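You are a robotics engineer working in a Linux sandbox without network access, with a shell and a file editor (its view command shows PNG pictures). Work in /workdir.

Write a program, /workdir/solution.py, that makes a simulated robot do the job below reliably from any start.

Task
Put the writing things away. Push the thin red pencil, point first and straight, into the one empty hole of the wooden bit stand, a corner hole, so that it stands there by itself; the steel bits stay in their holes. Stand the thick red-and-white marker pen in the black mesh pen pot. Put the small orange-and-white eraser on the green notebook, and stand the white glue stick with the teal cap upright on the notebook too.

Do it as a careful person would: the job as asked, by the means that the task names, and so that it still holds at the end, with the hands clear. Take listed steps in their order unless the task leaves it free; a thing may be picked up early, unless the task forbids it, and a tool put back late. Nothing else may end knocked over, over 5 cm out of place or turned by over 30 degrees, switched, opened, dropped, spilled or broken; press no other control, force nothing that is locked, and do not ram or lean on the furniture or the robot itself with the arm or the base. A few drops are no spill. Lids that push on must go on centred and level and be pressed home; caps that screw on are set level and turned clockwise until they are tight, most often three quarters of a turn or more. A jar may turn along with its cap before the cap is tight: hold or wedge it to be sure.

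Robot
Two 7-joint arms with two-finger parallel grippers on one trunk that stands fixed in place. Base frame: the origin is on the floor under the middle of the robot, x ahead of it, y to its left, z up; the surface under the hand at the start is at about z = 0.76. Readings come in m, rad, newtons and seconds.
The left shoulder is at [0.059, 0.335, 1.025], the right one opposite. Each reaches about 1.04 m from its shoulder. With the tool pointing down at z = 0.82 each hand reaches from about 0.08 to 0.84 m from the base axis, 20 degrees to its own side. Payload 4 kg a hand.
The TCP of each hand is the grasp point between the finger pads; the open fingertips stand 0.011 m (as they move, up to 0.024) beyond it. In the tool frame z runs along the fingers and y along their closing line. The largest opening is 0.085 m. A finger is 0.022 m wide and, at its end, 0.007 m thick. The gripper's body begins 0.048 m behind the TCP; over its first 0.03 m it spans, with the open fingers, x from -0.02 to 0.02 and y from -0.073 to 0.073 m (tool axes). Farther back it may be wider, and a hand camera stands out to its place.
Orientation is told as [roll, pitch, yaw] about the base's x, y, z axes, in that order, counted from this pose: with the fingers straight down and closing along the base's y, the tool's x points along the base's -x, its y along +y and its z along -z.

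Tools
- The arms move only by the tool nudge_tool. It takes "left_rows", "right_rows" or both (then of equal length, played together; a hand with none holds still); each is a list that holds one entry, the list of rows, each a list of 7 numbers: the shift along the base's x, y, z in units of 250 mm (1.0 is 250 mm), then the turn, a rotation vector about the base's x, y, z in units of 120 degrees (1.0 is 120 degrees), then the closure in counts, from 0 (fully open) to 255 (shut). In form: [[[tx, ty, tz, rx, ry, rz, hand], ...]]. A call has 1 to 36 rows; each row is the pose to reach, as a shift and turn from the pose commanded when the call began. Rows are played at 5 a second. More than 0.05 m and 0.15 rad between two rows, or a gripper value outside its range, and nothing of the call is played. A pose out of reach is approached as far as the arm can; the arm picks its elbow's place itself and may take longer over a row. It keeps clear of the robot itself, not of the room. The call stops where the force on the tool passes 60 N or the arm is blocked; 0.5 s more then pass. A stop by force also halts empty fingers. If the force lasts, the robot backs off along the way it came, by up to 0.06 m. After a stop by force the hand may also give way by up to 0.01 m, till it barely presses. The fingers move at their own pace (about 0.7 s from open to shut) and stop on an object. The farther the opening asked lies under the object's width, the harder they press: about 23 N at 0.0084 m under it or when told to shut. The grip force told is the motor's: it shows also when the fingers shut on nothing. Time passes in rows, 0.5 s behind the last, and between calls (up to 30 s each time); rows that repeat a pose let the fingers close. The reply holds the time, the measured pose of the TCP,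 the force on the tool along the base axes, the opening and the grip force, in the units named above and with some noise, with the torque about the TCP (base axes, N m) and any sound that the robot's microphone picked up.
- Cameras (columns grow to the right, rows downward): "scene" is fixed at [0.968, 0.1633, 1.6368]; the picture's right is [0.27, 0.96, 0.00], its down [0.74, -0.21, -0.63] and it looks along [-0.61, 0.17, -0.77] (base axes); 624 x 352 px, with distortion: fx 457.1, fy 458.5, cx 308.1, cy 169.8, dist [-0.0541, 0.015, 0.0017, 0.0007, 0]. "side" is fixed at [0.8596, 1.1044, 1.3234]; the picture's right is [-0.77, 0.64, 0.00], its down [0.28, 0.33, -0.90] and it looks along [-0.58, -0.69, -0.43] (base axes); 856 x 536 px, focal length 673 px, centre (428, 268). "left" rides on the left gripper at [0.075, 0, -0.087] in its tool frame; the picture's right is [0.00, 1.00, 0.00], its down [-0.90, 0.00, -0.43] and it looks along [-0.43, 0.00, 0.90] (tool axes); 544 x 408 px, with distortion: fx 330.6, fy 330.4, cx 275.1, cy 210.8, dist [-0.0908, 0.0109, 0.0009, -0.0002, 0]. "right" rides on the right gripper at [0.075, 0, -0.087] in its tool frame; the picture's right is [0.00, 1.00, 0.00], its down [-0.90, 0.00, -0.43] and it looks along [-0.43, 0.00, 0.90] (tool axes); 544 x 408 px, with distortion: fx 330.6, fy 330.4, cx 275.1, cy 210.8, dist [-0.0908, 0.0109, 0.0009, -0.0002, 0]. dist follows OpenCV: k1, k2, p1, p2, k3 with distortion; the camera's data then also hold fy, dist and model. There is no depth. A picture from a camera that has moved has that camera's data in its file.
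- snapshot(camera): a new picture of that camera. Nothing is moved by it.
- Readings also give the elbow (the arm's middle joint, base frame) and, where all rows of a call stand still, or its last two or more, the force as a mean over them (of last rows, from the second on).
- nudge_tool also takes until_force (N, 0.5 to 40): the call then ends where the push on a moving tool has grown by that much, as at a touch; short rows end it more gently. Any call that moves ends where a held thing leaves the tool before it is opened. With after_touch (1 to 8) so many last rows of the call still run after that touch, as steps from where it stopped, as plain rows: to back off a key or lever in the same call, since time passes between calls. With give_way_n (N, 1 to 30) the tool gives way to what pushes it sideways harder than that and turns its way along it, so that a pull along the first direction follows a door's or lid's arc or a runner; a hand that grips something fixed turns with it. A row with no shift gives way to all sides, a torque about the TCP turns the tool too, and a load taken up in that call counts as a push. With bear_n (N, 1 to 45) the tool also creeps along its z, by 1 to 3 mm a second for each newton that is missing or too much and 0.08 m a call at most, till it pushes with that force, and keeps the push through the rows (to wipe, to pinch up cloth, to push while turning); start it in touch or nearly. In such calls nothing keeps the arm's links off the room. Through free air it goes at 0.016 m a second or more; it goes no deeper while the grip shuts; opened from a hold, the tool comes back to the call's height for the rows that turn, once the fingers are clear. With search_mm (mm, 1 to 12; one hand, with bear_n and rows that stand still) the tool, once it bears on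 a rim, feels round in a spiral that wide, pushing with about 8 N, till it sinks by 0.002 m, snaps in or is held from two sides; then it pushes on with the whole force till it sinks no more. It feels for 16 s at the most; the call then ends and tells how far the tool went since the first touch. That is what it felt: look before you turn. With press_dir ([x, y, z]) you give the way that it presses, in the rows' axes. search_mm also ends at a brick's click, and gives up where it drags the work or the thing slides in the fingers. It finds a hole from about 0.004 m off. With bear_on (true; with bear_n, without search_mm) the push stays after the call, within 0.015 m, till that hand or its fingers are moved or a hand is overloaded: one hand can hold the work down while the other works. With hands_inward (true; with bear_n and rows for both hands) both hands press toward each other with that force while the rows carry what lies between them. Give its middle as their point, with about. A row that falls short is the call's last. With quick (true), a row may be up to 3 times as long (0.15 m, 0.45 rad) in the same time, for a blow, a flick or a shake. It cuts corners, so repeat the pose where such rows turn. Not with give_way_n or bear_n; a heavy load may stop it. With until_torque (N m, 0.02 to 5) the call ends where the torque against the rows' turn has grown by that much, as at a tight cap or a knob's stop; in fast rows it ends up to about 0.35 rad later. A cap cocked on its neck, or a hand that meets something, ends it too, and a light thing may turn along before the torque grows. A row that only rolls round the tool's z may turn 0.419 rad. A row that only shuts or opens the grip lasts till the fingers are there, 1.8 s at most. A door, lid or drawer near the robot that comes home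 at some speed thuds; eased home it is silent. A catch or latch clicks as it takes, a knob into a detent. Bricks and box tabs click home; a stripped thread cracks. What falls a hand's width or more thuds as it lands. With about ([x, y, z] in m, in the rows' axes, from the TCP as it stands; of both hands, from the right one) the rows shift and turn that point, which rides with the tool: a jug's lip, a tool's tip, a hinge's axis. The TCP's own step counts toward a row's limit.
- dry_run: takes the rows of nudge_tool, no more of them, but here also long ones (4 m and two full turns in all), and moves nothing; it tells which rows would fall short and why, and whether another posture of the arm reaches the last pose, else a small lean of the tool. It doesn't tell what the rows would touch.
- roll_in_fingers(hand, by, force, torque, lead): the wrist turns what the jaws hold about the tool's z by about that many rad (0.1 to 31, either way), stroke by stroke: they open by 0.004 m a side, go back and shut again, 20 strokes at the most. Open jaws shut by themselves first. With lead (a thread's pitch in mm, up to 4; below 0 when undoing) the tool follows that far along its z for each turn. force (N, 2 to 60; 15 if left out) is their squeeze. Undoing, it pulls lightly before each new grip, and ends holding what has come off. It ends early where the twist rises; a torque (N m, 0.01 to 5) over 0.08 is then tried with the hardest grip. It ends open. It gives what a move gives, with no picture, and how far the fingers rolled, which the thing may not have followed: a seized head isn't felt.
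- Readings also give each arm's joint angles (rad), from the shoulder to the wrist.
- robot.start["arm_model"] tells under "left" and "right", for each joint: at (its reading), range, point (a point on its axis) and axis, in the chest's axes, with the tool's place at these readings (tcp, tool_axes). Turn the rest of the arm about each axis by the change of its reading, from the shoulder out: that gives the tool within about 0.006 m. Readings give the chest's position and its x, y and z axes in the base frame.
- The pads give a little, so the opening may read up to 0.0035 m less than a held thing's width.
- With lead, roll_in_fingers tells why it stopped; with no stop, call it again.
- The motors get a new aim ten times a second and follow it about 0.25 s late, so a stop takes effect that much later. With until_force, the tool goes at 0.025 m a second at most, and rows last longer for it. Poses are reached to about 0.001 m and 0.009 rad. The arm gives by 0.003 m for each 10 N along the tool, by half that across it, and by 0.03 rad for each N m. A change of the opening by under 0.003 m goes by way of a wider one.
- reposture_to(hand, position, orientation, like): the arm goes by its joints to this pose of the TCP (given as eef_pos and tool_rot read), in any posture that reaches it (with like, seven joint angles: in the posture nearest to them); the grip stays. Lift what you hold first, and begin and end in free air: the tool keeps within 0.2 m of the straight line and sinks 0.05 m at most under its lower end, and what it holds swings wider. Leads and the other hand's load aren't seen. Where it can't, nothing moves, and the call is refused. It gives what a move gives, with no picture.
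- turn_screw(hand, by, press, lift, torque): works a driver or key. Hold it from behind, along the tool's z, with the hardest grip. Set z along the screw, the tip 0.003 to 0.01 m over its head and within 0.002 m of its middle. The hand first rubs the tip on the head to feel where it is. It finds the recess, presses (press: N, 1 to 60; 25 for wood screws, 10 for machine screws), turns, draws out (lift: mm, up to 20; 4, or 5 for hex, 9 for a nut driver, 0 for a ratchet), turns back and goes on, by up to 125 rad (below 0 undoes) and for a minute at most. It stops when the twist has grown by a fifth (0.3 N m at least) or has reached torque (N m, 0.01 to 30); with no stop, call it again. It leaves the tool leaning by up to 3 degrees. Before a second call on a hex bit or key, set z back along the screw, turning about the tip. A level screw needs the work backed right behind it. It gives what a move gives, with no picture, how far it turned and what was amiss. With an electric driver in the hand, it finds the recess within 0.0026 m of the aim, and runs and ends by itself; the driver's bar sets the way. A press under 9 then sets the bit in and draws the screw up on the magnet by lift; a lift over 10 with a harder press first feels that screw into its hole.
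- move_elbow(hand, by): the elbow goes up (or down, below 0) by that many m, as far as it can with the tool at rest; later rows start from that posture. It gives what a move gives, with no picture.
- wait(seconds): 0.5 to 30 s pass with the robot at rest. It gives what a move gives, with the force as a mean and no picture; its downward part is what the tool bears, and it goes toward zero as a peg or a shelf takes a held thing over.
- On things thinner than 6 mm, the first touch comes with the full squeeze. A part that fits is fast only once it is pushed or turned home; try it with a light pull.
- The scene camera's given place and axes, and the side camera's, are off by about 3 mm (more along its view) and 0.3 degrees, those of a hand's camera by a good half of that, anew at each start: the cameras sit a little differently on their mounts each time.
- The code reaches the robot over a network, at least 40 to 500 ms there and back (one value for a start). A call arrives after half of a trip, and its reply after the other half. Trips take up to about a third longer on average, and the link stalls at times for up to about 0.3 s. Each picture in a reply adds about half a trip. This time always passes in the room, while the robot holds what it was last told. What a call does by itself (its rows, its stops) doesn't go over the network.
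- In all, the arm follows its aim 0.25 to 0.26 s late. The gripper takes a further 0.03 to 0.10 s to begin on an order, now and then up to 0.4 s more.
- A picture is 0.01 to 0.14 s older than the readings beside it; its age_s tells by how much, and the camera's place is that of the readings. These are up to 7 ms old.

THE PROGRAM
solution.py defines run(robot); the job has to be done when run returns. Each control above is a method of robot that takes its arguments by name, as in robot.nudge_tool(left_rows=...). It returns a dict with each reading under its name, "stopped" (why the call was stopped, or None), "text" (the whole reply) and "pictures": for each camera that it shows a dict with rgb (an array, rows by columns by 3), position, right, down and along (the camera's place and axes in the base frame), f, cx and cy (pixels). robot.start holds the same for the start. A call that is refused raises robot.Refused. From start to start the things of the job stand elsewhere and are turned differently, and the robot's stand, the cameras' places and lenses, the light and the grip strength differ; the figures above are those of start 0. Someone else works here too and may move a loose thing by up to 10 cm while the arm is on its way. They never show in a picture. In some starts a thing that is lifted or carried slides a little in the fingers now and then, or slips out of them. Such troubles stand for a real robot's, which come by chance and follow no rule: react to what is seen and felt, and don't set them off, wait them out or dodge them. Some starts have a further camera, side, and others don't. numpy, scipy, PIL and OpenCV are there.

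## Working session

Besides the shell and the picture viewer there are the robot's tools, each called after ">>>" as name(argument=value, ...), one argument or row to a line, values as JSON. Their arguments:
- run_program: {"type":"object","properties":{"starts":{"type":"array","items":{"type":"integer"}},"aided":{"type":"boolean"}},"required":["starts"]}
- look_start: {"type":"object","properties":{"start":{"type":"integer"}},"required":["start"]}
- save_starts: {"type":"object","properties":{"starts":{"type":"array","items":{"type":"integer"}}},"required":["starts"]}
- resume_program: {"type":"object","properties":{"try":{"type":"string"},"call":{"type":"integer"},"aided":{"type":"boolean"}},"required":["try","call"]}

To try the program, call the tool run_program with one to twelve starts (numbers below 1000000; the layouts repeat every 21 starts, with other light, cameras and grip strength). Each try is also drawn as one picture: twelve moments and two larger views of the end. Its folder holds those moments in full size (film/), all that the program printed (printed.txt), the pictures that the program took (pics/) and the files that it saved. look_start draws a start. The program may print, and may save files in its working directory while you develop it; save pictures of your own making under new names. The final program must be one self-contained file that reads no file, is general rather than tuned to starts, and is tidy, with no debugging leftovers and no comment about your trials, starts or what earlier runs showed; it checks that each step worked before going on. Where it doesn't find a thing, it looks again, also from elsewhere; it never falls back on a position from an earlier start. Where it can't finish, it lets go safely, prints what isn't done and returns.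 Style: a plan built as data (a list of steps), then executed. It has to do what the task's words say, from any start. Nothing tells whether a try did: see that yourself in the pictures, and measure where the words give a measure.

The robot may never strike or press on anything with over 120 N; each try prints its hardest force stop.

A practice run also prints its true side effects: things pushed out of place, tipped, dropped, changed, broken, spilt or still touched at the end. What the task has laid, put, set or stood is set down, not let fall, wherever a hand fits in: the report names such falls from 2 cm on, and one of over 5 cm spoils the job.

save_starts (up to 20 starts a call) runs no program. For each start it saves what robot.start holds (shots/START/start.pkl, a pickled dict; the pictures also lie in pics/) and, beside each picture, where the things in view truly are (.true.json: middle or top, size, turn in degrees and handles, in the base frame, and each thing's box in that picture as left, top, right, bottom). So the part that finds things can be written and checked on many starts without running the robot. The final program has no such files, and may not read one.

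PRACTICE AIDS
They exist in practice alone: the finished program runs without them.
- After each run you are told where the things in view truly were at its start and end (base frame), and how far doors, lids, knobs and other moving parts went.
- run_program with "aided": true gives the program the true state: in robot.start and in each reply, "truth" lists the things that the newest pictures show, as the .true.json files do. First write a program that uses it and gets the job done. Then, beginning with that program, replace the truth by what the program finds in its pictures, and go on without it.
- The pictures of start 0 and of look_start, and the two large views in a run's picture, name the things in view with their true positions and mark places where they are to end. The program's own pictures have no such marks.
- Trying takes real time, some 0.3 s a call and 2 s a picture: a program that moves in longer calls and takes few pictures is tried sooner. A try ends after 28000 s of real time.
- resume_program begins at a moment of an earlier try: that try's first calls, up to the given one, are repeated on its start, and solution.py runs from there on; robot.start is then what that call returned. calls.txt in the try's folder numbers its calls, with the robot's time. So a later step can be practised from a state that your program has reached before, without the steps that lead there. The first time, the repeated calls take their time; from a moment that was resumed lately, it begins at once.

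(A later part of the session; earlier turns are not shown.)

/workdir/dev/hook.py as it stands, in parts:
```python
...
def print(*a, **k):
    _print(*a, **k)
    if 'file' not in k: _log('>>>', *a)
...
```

>>> run_program(
  starts=[247,248,249,250,251,252,253,254,255,256,257,258],
)

```text
start 247: the program ran to its end; ended at 173 s after 120 calls; force stops 0; side effects: none; picture: runs/063_start247/film.png
truly, at the start (base frame, m): pencil middle [0.544, 0.021, 0.764], turned -135.0 degrees; stand hole for the size eight star bit top [0.661, 0.015, 0.77], turned -135.0 degrees; marker pen middle [0.686, 0.163, 0.769], turned -135.0 degrees; pen pot middle [0.498, -0.226, 0.809], turned 71.0 degrees; eraser middle [0.836, 0.364, 0.766], turned -159.0 degrees; notebook middle [0.928, -0.006, 0.766], turned -122.0 degrees; glue stick middle [0.355, -0.211, 0.808], turned -70.0 degrees; small cross bit middle [0.593, -0.053, 0.783], turned -45.0 degrees; screw test block middle [0.622, -0.269, 0.77], turned -129.0 degrees; narrow flat bit middle [0.612, -0.071, 0.783], turned -45.0 degrees; size twenty star bit middle [0.61, -0.036, 0.783], turned -45.0 degrees; four millimetre hex bit middle [0.629, -0.054, 0.783], turned -45.0 degrees; size ten star bit middle [0.644, -0.002, 0.783], turned -45.0 degrees; size fifteen star bit middle [0.627, -0.019, 0.783], turned -45.0 degrees; three millimetre hex bit middle [0.646, -0.037, 0.783], turned -45.0 degrees; bit stand middle [0.636, -0.028, 0.769], turned -135.0 degrees
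truly, at the end (base frame, m): pencil middle [0.661, 0.01, 0.856], turned 92.0 degrees; stand hole for the size eight star bit top [0.661, 0.014, 0.77], turned -135.0 degrees; marker pen middle [0.496, -0.227, 0.831], turned -101.0 degrees; pen pot middle [0.498, -0.226, 0.809], turned 71.0 degrees; eraser middle [0.885, 0.017, 0.779], turned 165.0 degrees; notebook middle [0.928, -0.006, 0.766], turned -122.0 degrees; glue stick middle [0.928, -0.045, 0.821], turned -21.0 degrees; right lamp switch middle [0.606, -0.982, 1.124], turned to 9.0 degrees (shut -9.0, open 9.0); ring light switch middle [0.646, -0.942, 1.124], turned to 9.0 degrees (shut -9.0, open 9.0)
truly, parts that move: right lamp switch turns from -9 (shut) to 9 (open) degrees: 9 at the start, 9 to 9 on the way, 9 at the end; ring light switch turns from -9 (shut) to 9 (open) degrees: 9 at the start, 9 to 9 on the way, 9 at the end
  the eraser slipped out of the fingers

start 248: the program ran to its end; ended at 263 s after 152 calls; force stops 0; side effects: none; picture: runs/063_start248/film.png
truly, at the start (base frame, m): pencil middle [0.32, 0.35, 0.764], turned -90.0 degrees; stand hole for the size eight star bit top [0.407, 0.428, 0.77], turned -90.0 degrees; marker pen middle [0.32, 0.55, 0.769], turned -90.0 degrees; pen pot middle [0.394, 0.202, 0.809], turned 10.0 degrees; eraser middle [0.318, 0.878, 0.766], turned 28.0 degrees; notebook middle [0.55, 0.579, 0.766], turned -6.0 degrees; glue stick middle [0.283, 0.297, 0.808], turned 32.0 degrees; two millimetre hex bit middle [0.433, 0.428, 0.783], turned 0.0 degrees; two and a half millimetre hex bit middle [0.433, 0.404, 0.783], turned 0.0 degrees; size ten star bit middle [0.407, 0.404, 0.783], turned 0.0 degrees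; three millimetre hex bit middle [0.433, 0.38, 0.783], turned 0.0 degrees; size fifteen star bit middle [0.407, 0.38, 0.783], turned 0.0 degrees; four millimetre hex bit middle [0.433, 0.356, 0.783], turned 0.0 degrees; bit stand middle [0.42, 0.38, 0.769], turned -90.0 degrees; size twenty star bit middle [0.407, 0.356, 0.783], turned 0.0 degrees; small cross bit middle [0.407, 0.332, 0.783], turned 0.0 degrees
truly, at the end (base frame, m): pencil middle [0.412, 0.429, 0.856], turned 166.0 degrees; stand hole for the size eight star bit top [0.409, 0.429, 0.77], turned -91.0 degrees; marker pen middle [0.396, 0.205, 0.831], turned -79.0 degrees; pen pot middle [0.394, 0.202, 0.809], turned 10.0 degrees; eraser middle [0.527, 0.634, 0.779], turned 38.0 degrees; notebook middle [0.55, 0.579, 0.766], turned -6.0 degrees; glue stick middle [0.548, 0.555, 0.821], turned -49.0 degrees
  the pencil slipped out of the fingers
  the pencil slipped out of the fingers
  the pencil doesn't meet the stand where it should
  the glue slipped out of the fingers

start 249: the program ran to its end; ended at 233 s after 166 calls; force stops 0; side effects: none; picture: runs/063_start249/film.png
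truly, at the start (base frame, m): pencil middle [0.57, -0.2, 0.764], turned -90.0 degrees; stand hole for the size eight star bit top [0.657, -0.122, 0.77], turned -90.0 degrees; marker pen middle [0.57, 0.0, 0.769], turned -90.0 degrees; pen pot middle [0.618, -0.362, 0.809], turned 174.0 degrees; eraser middle [0.595, 0.394, 0.766], turned 117.0 degrees; notebook middle [0.732, 0.089, 0.766], turned -52.0 degrees; glue stick middle [0.652, -0.44, 0.808], turned -62.0 degrees
truly, at the end (base frame, m): pencil middle [0.653, -0.124, 0.856], turned 12.0 degrees; stand hole for the size eight star bit top [0.657, -0.122, 0.77], turned -90.0 degrees; marker pen middle [0.619, -0.374, 0.831], turned -6.0 degrees; pen pot middle [0.617, -0.367, 0.809], turned 174.0 degrees; eraser middle [0.788, 0.094, 0.779], turned 82.0 degrees; notebook middle [0.732, 0.089, 0.766], turned -52.0 degrees; glue stick middle [0.715, 0.07, 0.821], turned -112.0 degrees
truly, parts that move: calliper slide slides from 0 (shut) to 100 (open) mm: -0 at the start, -0 to -0 on the way, -0 at the end
  the pencil slipped out of the fingers
  the marker slipped out of the fingers
  the marker slipped out of the fingers
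  the marker slipped out of the fingers over the pot

start 250: the program ran to its end; ended at 188 s after 102 calls; force stops 0; side effects: none; picture: runs/063_start250/film.png
truly, at the start (base frame, m): pencil middle [0.544, 0.021, 0.764], turned -135.0 degrees; stand hole for the size eight star bit top [0.661, 0.015, 0.77], turned -135.0 degrees; marker pen middle [0.686, 0.163, 0.769], turned -135.0 degrees; pen pot middle [0.4, -0.081, 0.809], turned -59.0 degrees; eraser middle [0.617, 0.153, 0.766], turned 51.0 degrees; notebook middle [0.881, 0.038, 0.766], turned -136.0 degrees; glue stick middle [0.37, -0.192, 0.808], turned -119.0 degrees; small cross bit middle [0.593, -0.053, 0.783], turned -45.0 degrees; narrow flat bit middle [0.612, -0.071, 0.783], turned -45.0 degrees; size twenty star bit middle [0.61, -0.036, 0.783], turned -45.0 degrees; four millimetre hex bit middle [0.629, -0.054, 0.783], turned -45.0 degrees; size fifteen star bit middle [0.627, -0.019, 0.783], turned -45.0 degrees; three millimetre hex bit middle [0.646, -0.037, 0.783], turned -45.0 degrees; bit stand middle [0.636, -0.028, 0.769], turned -135.0 degrees; size ten star bit middle [0.644, -0.002, 0.783], turned -45.0 degrees; screw test block middle [0.622, -0.269, 0.77], turned -129.0 degrees
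truly, at the end (base frame, m): pencil middle [0.663, 0.011, 0.856], turned 116.0 degrees; stand hole for the size eight star bit top [0.662, 0.014, 0.77], turned -135.0 degrees; marker pen middle [0.398, -0.081, 0.831], turned -117.0 degrees; pen pot middle [0.4, -0.081, 0.809], turned -59.0 degrees; eraser middle [0.862, 0.091, 0.779], turned 0.0 degrees; notebook middle [0.881, 0.038, 0.766], turned -136.0 degrees; glue stick middle [0.891, 0.017, 0.821], turned 178.0 degrees; right lamp switch middle [0.606, -0.982, 1.124], turned to 9.0 degrees (shut -9.0, open 9.0)
truly, parts that move: right lamp switch turns from -9 (shut) to 9 (open) degrees: 9 at the start, 9 to 9 on the way, 9 at the end

start 251: the program ran to its end; ended at 190 s after 120 calls; force stops 0; side effects: none; picture: runs/063_start251/film.png
truly, at the start (base frame, m): pencil middle [0.509, -0.014, 0.764], turned -135.0 degrees; stand hole for the size eight star bit top [0.626, -0.02, 0.77], turned -135.0 degrees; marker pen middle [0.651, 0.127, 0.769], turned -135.0 degrees; pen pot middle [0.446, -0.242, 0.809], turned 59.0 degrees; eraser middle [0.706, 0.245, 0.766], turned 24.0 degrees; notebook middle [0.849, -0.09, 0.766], turned -130.0 degrees; glue stick middle [0.513, -0.059, 0.808], turned -147.0 degrees; small cross bit middle [0.558, -0.088, 0.783], turned -45.0 degrees; narrow flat bit middle [0.576, -0.107, 0.783], turned -45.0 degrees; size twenty star bit middle [0.575, -0.071, 0.783], turned -45.0 degrees; four millimetre hex bit middle [0.593, -0.09, 0.783], turned -45.0 degrees; size fifteen star bit middle [0.592, -0.054, 0.783], turned -45.0 degrees; three millimetre hex bit middle [0.61, -0.073, 0.783], turned -45.0 degrees; bit stand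 middle [0.601, -0.064, 0.769], turned -135.0 degrees; right cross screw middle [0.595, -0.295, 0.777], turned -129.0 degrees; left slotted screw middle [0.579, -0.313, 0.777], turned -129.0 degrees
truly, at the end (base frame, m): pencil middle [0.627, -0.027, 0.856], turned 83.0 degrees; stand hole for the size eight star bit top [0.628, -0.022, 0.77], turned -136.0 degrees; marker pen middle [0.442, -0.243, 0.831], turned -101.0 degrees; pen pot middle [0.446, -0.242, 0.809], turned 59.0 degrees; eraser middle [0.811, -0.055, 0.779], turned 50.0 degrees; notebook middle [0.849, -0.09, 0.766], turned -130.0 degrees; glue stick middle [0.847, -0.135, 0.821], turned -95.0 degrees; right lamp switch middle [0.571, -1.017, 1.124], turned to 9.0 degrees (shut -9.0, open 9.0); ring light switch middle [0.61, -0.978, 1.124], turned to 9.0 degrees (shut -9.0, open 9.0)
truly, parts that move: right lamp switch turns from -9 (shut) to 9 (open) degrees: 9 at the start, 9 to 9 on the way, 9 at the end; ring light switch turns from -9 (shut) to 9 (open) degrees: 9 at the start, 9 to 9 on the way, 9 at the end

start 252: the program ran to its end; ended at 219 s after 139 calls; force stops 0; side effects: none; picture: runs/063_start252/film.png
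truly, at the start (base frame, m): pencil middle [0.32, 0.35, 0.764], turned -90.0 degrees; stand hole for the size eight star bit top [0.407, 0.428, 0.77], turned -90.0 degrees; marker pen middle [0.32, 0.55, 0.769], turned -90.0 degrees; pen pot middle [0.39, 0.243, 0.809], turned 107.0 degrees; eraser middle [0.33, 0.765, 0.766], turned -62.0 degrees; notebook middle [0.55, 0.592, 0.766], turned 88.0 degrees; glue stick middle [0.436, 0.132, 0.808], turned 0.0 degrees; size ten star bit middle [0.407, 0.404, 0.783], turned 0.0 degrees; size fifteen star bit middle [0.407, 0.38, 0.783], turned 0.0 degrees; two millimetre hex bit middle [0.433, 0.428, 0.783], turned 0.0 degrees; two and a half millimetre hex bit middle [0.433, 0.404, 0.783], turned 0.0 degrees; size twenty star bit middle [0.407, 0.356, 0.783], turned 0.0 degrees; three millimetre hex bit middle [0.433, 0.38, 0.783], turned 0.0 degrees; small cross bit middle [0.407, 0.332, 0.783], turned 0.0 degrees; four millimetre hex bit middle [0.433, 0.356, 0.783], turned 0.0 degrees; bit stand middle [0.42, 0.38, 0.769], turned -90.0 degrees
truly, at the end (base frame, m): pencil middle [0.403, 0.431, 0.856], turned -30.0 degrees; stand hole for the size eight star bit top [0.407, 0.428, 0.77], turned -90.0 degrees; marker pen middle [0.387, 0.239, 0.831], turned -134.0 degrees; pen pot middle [0.39, 0.243, 0.809], turned 107.0 degrees; eraser middle [0.494, 0.565, 0.779], turned -108.0 degrees; notebook middle [0.55, 0.592, 0.766], turned 88.0 degrees; glue stick middle [0.55, 0.626, 0.821], turned -18.0 degrees
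  the marker slipped out of the fingers
  the eraser slipped out of the fingers

start 253: the program ran to its end; ended at 194 s after 107 calls; force stops 0; side effects: none; picture: runs/063_start253/film.png
truly, at the start (base frame, m): pencil middle [0.37, 0.45, 0.764], turned -90.0 degrees; stand hole for the size eight star bit top [0.457, 0.528, 0.77], turned -90.0 degrees; marker pen middle [0.37, 0.65, 0.769], turned -90.0 degrees; pen pot middle [0.453, 0.314, 0.809], turned -82.0 degrees; eraser middle [0.473, 0.959, 0.766], turned 131.0 degrees; notebook middle [0.625, 0.685, 0.766], turned -54.0 degrees; glue stick middle [0.337, 0.176, 0.808], turned 101.0 degrees; size ten star bit middle [0.457, 0.504, 0.783], turned 0.0 degrees; two millimetre hex bit middle [0.483, 0.528, 0.783], turned 0.0 degrees; size fifteen star bit middle [0.457, 0.48, 0.783], turned 0.0 degrees; two and a half millimetre hex bit middle [0.483, 0.504, 0.783], turned 0.0 degrees; three millimetre hex bit middle [0.483, 0.48, 0.783], turned 0.0 degrees; size twenty star bit middle [0.457, 0.456, 0.783], turned 0.0 degrees; four millimetre hex bit middle [0.483, 0.456, 0.783], turned 0.0 degrees; bit stand middle [0.47, 0.48, 0.769], turned -90.0 degrees; small cross bit middle [0.457, 0.432, 0.783], turned 0.0 degrees
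truly, at the end (base frame, m): pencil middle [0.462, 0.531, 0.856], turned -154.0 degrees; stand hole for the size eight star bit top [0.458, 0.528, 0.77], turned -90.0 degrees; marker pen middle [0.449, 0.312, 0.831], turned 70.0 degrees; pen pot middle [0.453, 0.314, 0.809], turned -82.0 degrees; eraser middle [0.582, 0.651, 0.779], turned 81.0 degrees; notebook middle [0.625, 0.685, 0.766], turned -54.0 degrees; glue stick middle [0.642, 0.696, 0.821], turned 47.0 degrees

start 254: the program ran to its end; ended at 181 s after 97 calls; force stops 0; side effects: none; picture: runs/063_start254/film.png
truly, at the start (base frame, m): pencil middle [0.544, 0.092, 0.764], turned -135.0 degrees; stand hole for the size eight star bit top [0.661, 0.086, 0.77], turned -135.0 degrees; marker pen middle [0.686, 0.233, 0.769], turned -135.0 degrees; pen pot middle [0.321, -0.083, 0.809], turned 14.0 degrees; eraser middle [0.808, 0.434, 0.766], turned 93.0 degrees; notebook middle [0.859, 0.159, 0.766], turned 45.0 degrees; glue stick middle [0.431, -0.052, 0.808], turned -30.0 degrees; small cross bit middle [0.593, 0.018, 0.783], turned -45.0 degrees; narrow flat bit middle [0.612, -0.001, 0.783], turned -45.0 degrees; size twenty star bit middle [0.61, 0.035, 0.783], turned -45.0 degrees; four millimetre hex bit middle [0.629, 0.016, 0.783], turned -45.0 degrees
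truly, at the end (base frame, m): pencil middle [0.657, 0.087, 0.856], turned -29.0 degrees; stand hole for the size eight star bit top [0.661, 0.086, 0.77], turned -135.0 degrees; marker pen middle [0.323, -0.077, 0.831], turned -115.0 degrees; pen pot middle [0.321, -0.083, 0.809], turned 14.0 degrees; eraser middle [0.826, 0.201, 0.779], turned 62.0 degrees; notebook middle [0.859, 0.159, 0.766], turned 45.0 degrees; glue stick middle [0.877, 0.141, 0.821], turned 59.0 degrees; right lamp switch middle [0.606, -0.911, 1.124], turned to 9.0 degrees (shut -9.0, open 9.0); ring light switch middle [0.646, -0.872, 1.124], turned to 9.0 degrees (shut -9.0, open 9.0)
truly, parts that move: right lamp switch turns from -9 (shut) to 9 (open) degrees: 9 at the start, 9 to 9 on the way, 9 at the end; ring light switch turns from -9 (shut) to 9 (open) degrees: 9 at the start, 9 to 9 on the way, 9 at the end

start 255: the program ran to its end; ended at 174 s after 107 calls; force stops 0; side effects: none; picture: runs/063_start255/film.png
truly, at the start (base frame, m): pencil middle [0.58, -0.014, 0.764], turned -135.0 degrees; stand hole for the size eight star bit top [0.697, -0.021, 0.77], turned -135.0 degrees; marker pen middle [0.721, 0.127, 0.769], turned -135.0 degrees; pen pot middle [0.354, -0.182, 0.809], turned 43.0 degrees; eraser middle [0.873, 0.152, 0.766], turned -66.0 degrees; notebook middle [0.964, -0.115, 0.766], turned -150.0 degrees; glue stick middle [0.535, -0.183, 0.808], turned -143.0 degrees; small cross bit middle [0.629, -0.088, 0.783], turned -45.0 degrees; narrow flat bit middle [0.647, -0.107, 0.783], turned -45.0 degrees; size twenty star bit middle [0.646, -0.071, 0.783], turned -45.0 degrees; four millimetre hex bit middle [0.664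, -0.09, 0.783], turned -45.0 degrees; size fifteen star bit middle [0.663, -0.054, 0.783], turned -45.0 degrees; three millimetre hex bit middle [0.681, -0.073, 0.783], turned -45.0 degrees; bit stand middle [0.672, -0.064, 0.769], turned -135.0 degrees; screw test block middle [0.658, -0.304, 0.77], turned -129.0 degrees; size ten star bit middle [0.68, -0.037, 0.783], turned -45.0 degrees
truly, at the end (base frame, m): pencil middle [0.697, -0.025, 0.856], turned 101.0 degrees; stand hole for the size eight star bit top [0.697, -0.021, 0.77], turned -135.0 degrees; marker pen middle [0.35, -0.183, 0.831], turned -132.0 degrees; pen pot middle [0.354, -0.182, 0.809], turned 43.0 degrees; eraser middle [0.912, -0.086, 0.779], turned -46.0 degrees; notebook middle [0.964, -0.115, 0.766], turned -150.0 degrees; glue stick middle [0.946, -0.153, 0.821], turned 145.0 degrees

start 256: the program ran to its end; ended at 213 s after 108 calls; force stops 0; side effects: none; picture: runs/063_start256/film.png
truly, at the start (base frame, m): pencil middle [0.509, 0.057, 0.764], turned -135.0 degrees; stand hole for the size eight star bit top [0.626, 0.05, 0.77], turned -135.0 degrees; marker pen middle [0.651, 0.198, 0.769], turned -135.0 degrees; pen pot middle [0.414, -0.187, 0.809], turned 49.0 degrees; eraser middle [0.843, 0.456, 0.766], turned -116.0 degrees; notebook middle [0.919, -0.022, 0.766], turned -51.0 degrees; glue stick middle [0.365, -0.133, 0.808], turned -35.0 degrees; left slotted screw middle [0.579, -0.243, 0.777], turned -129.0 degrees; screw test block middle [0.587, -0.233, 0.77], turned -129.0 degrees; small cross bit middle [0.558, -0.018, 0.783], turned -45.0 degrees; narrow flat bit middle [0.576, -0.036, 0.783], turned -45.0 degrees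; four millimetre hex bit middle [0.593, -0.019, 0.783], turned -45.0 degrees; size twenty star bit middle [0.575, -0.001, 0.783], turned -45.0 degrees; magnetic bit handle middle [0.678, -0.162, 0.771], turned -44.0 degrees; three millimetre hex bit middle [0.61, -0.002, 0.783], turned -45.0 degrees; size fifteen star bit middle [0.592, 0.016, 0.783], turned -45.0 degrees
truly, at the end (base frame, m): pencil middle [0.628, 0.045, 0.856], turned 127.0 degrees; stand hole for the size eight star bit top [0.626, 0.048, 0.77], turned -136.0 degrees; marker pen middle [0.413, -0.187, 0.831], turned -118.0 degrees; pen pot middle [0.414, -0.187, 0.809], turned 49.0 degrees; eraser middle [0.864, -0.033, 0.779], turned 160.0 degrees; notebook middle [0.919, -0.022, 0.766], turned -51.0 degrees; glue stick middle [0.918, 0.013, 0.821], turned -9.0 degrees; right lamp switch middle [0.571, -0.947, 1.124], turned to 9.0 degrees (shut -9.0, open 9.0); ring light switch middle [0.61, -0.907, 1.124], turned to 9.0 degrees (shut -9.0, open 9.0); left lamp switch middle [0.65, -0.868, 1.124], turned to 9.0 degrees (shut -9.0, open 9.0)
truly, parts that move: right lamp switch turns from -9 (shut) to 9 (open) degrees: 9 at the start, 9 to 9 on the way, 9 at the end; ring light switch turns from -9 (shut) to 9 (open) degrees: 9 at the start, 9 to 9 on the way, 9 at the end; left lamp switch turns from -9 (shut) to 9 (open) degrees: 9 at the start, 9 to 9 on the way, 9 at the end

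start 257: the program ran to its end; ended at 312 s after 201 calls; force stops 0; side effects: none; picture: runs/063_start257/film.png
truly, at the start (base frame, m): pencil middle [0.37, 0.4, 0.764], turned -90.0 degrees; stand hole for the size eight star bit top [0.457, 0.478, 0.77], turned -90.0 degrees; marker pen middle [0.37, 0.6, 0.769], turned -90.0 degrees; pen pot middle [0.458, 0.158, 0.809], turned 9.0 degrees; eraser middle [0.438, 0.936, 0.766], turned -69.0 degrees; notebook middle [0.543, 0.717, 0.766], turned -9.0 degrees; glue stick middle [0.3, 0.142, 0.808], turned 18.0 degrees; size ten star bit middle [0.457, 0.454, 0.783], turned 0.0 degrees; size twenty star bit middle [0.457, 0.406, 0.783], turned 0.0 degrees; small cross bit middle [0.457, 0.382, 0.783], turned 0.0 degrees; three millimetre hex bit middle [0.483, 0.43, 0.783], turned 0.0 degrees; four millimetre hex bit middle [0.483, 0.406, 0.783], turned 0.0 degrees; two and a half millimetre hex bit middle [0.483, 0.454, 0.783], turned 0.0 degrees; two millimetre hex bit middle [0.483, 0.478, 0.783], turned 0.0 degrees; narrow flat bit middle [0.483, 0.382, 0.783], turned 0.0 degrees; bit stand middle [0.47, 0.43, 0.769], turned -90.0 degrees
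truly, at the end (base frame, m): pencil middle [0.468, 0.482, 0.856], turned -142.0 degrees; stand hole for the size eight star bit top [0.465, 0.478, 0.77], turned -94.0 degrees; marker pen middle [0.455, 0.162, 0.831], turned -71.0 degrees; pen pot middle [0.458, 0.158, 0.809], turned 9.0 degrees; eraser middle [0.511, 0.694, 0.779], turned -129.0 degrees; notebook middle [0.543, 0.717, 0.766], turned -9.0 degrees; glue stick middle [0.554, 0.764, 0.821], turned -21.0 degrees
truly, parts that move: calliper slide slides from 0 (shut) to 100 (open) mm: -0 at the start, -0 to -0 on the way, -0 at the end
  the pencil slipped out of the fingers
  the pencil didn't stand by itself
  the pencil slipped out of the fingers
  the eraser slipped out of the fingers

start 258: the program ran to its end; ended at 171 s after 103 calls; force stops 0; side effects: none; picture: runs/063_start258/film.png
truly, at the start (base frame, m): pencil middle [0.37, 0.4, 0.764], turned -90.0 degrees; stand hole for the size eight star bit top [0.457, 0.478, 0.77], turned -90.0 degrees; marker pen middle [0.37, 0.6, 0.769], turned -90.0 degrees; pen pot middle [0.483, 0.148, 0.809], turned 71.0 degrees; eraser middle [0.519, 0.877, 0.766], turned 43.0 degrees; notebook middle [0.654, 0.596, 0.766], turned -86.0 degrees; glue stick middle [0.438, 0.255, 0.808], turned 176.0 degrees; size ten star bit middle [0.457, 0.454, 0.783], turned 0.0 degrees; two millimetre hex bit middle [0.483, 0.478, 0.783], turned 0.0 degrees; size fifteen star bit middle [0.457, 0.43, 0.783], turned 0.0 degrees; two and a half millimetre hex bit middle [0.483, 0.454, 0.783], turned 0.0 degrees; three millimetre hex bit middle [0.483, 0.43, 0.783], turned 0.0 degrees; size twenty star bit middle [0.457,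 0.406, 0.783], turned 0.0 degrees; four millimetre hex bit middle [0.483, 0.406, 0.783], turned 0.0 degrees; bit stand middle [0.47, 0.43, 0.769], turned -90.0 degrees; small cross bit middle [0.457, 0.382, 0.783], turned 0.0 degrees
truly, at the end (base frame, m): pencil middle [0.452, 0.48, 0.856], turned -25.0 degrees; stand hole for the size eight star bit top [0.455, 0.479, 0.77], turned -89.0 degrees; marker pen middle [0.485, 0.144, 0.831], turned -80.0 degrees; pen pot middle [0.483, 0.148, 0.809], turned 71.0 degrees; eraser middle [0.596, 0.59, 0.779], turned -12.0 degrees; notebook middle [0.654, 0.596, 0.766], turned -86.0 degrees; glue stick middle [0.674, 0.596, 0.821], turned -120.0 degrees
```

```bash
cd /workdir && cp solution.py dev/good_063.py && python3 - <<'E'
import numpy as np
# start: pencil, hole, marker, pot, eraser, glue, notebook, nb yaw
D={247:((.661,.010),(.661,.014),(.496,-.227),(.498,-.226),(.885,.017),(.928,-.045),(.928,-.006),-122),
248:((.412,.429),(.409,.429),(.396,.205),(.394,.202),(.527,.634),(.548,.555),(.55,.579),-6),
249:((.653,-.124),(.657,-.122),(.619,-.374),(.617,-.367),(.788,.094),(.715,.07),(.732,.089),-52),
250:((.663,.011),(.662,.014),(.398,-.081),(.4,-.081),(.862,.091),(.891,.017),(.881,.038),-136),
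251:((.627,-.027),(.628,-.022),(.442,-.243),(.446,-.242),(.811,-.055),(.847,-.135),(.849,-.09),-130),
252:((.403,.431),(.407,.428),(.387,.239),(.39,.243),(.494,.565),(.55,.626),(.55,.592),88),
253:((.462,.531),(.458,.528),(.449,.312),(.453,.314),(.582,.651),(.642,.696),(.625,.685),-54),
254:((.657,.087),(.661,.086),(.323,-.077),(.321,-.083),(.826,.201),(.877,.141),(.859,.159),45),
255:((.697,-.025),(.697,-.021),(.35,-.183),(.354,-.182),(.912,-.086),(.946,-.153),(.964,-.115),-150),
256:((.628,.045),(.626,.048),(.413,-.187),(.414,-.187),(.864,-.033),(.918,.013),(.919,-.022),-51),
257:((.468,.482),(.465,.478),(.455,.162),(.458,.158),(.511,.694),(.554,.764),(.543,.717),-9),
258:((.452,.48),(.455,.479),(.485,.144),(.483,.148),(.596,.59),(.674,.596),(.654,.596),-86)}
for s,(p,h,m,pot,e,g,n,y) in D.items():
    a=np.radians(y+90); R=np.array([[np.cos(a),np.sin(a)],[-np.sin(a),np.cos(a)]])
    ins=lambda q:(np.array([.105,.075])-abs(R@(np.array(q)-n))).min()*1e3
    d=np.hypot(*np.subtract(p,h))
    print(s,f'pencil off {d*1e3:.1f} mm (~{np.degrees(d/.086):.1f} deg)  marker off {np.hypot(*np.subtract(m,pot))*1e3:.0f} mm  eraser inset {ins(e):.0f}  glue inset {ins(g):.0f}')
E
ls runs/063_start257 runs/063_start257/film; python3 -c "
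from PIL import Image; print(Image.open('/workdir/runs/063_start257/film.png').size)"
```

```text
247 pencil off 4.0 mm (~2.7 deg)  marker off 2 mm  eraser inset 56  glue inset 42
248 pencil off 3.0 mm (~2.0 deg)  marker off 4 mm  eraser inset 46  glue inset 74
249 pencil off 4.5 mm (~3.0 deg)  marker off 7 mm  eraser inset 44  glue inset 70
250 pencil off 3.2 mm (~2.1 deg)  marker off 2 mm  eraser inset 52  glue inset 68
251 pencil off 5.1 mm (~3.4 deg)  marker off 4 mm  eraser inset 53  glue inset 39
252 pencil off 5.0 mm (~3.3 deg)  marker off 5 mm  eraser inset 46  glue inset 41
253 pencil off 5.0 mm (~3.3 deg)  marker off 4 mm  eraser inset 50  glue inset 74
254 pencil off 4.1 mm (~2.7 deg)  marker off 6 mm  eraser inset 52  glue inset 75
255 pencil off 4.0 mm (~2.7 deg)  marker off 4 mm  eraser inset 44  glue inset 40
256 pencil off 3.6 mm (~2.4 deg)  marker off 1 mm  eraser inset 49  glue inset 47
257 pencil off 5.0 mm (~3.3 deg)  marker off 5 mm  eraser inset 47  glue inset 57
258 pencil off 3.2 mm (~2.1 deg)  marker off 4 mm  eraser inset 47  glue inset 74
runs/063_start257:
calls.txt
film
film.png
pics
printed.txt
solution.py

runs/063_start257/film:
00_0s.png
01_21s.png
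02_45s.png
03_67s.png
04_83s.png
05_103s.png
06_129s.png
07_154s.png
08_185s.png
09_226s.png
10_279s.png
11_312s.png
(1280, 1000)
```

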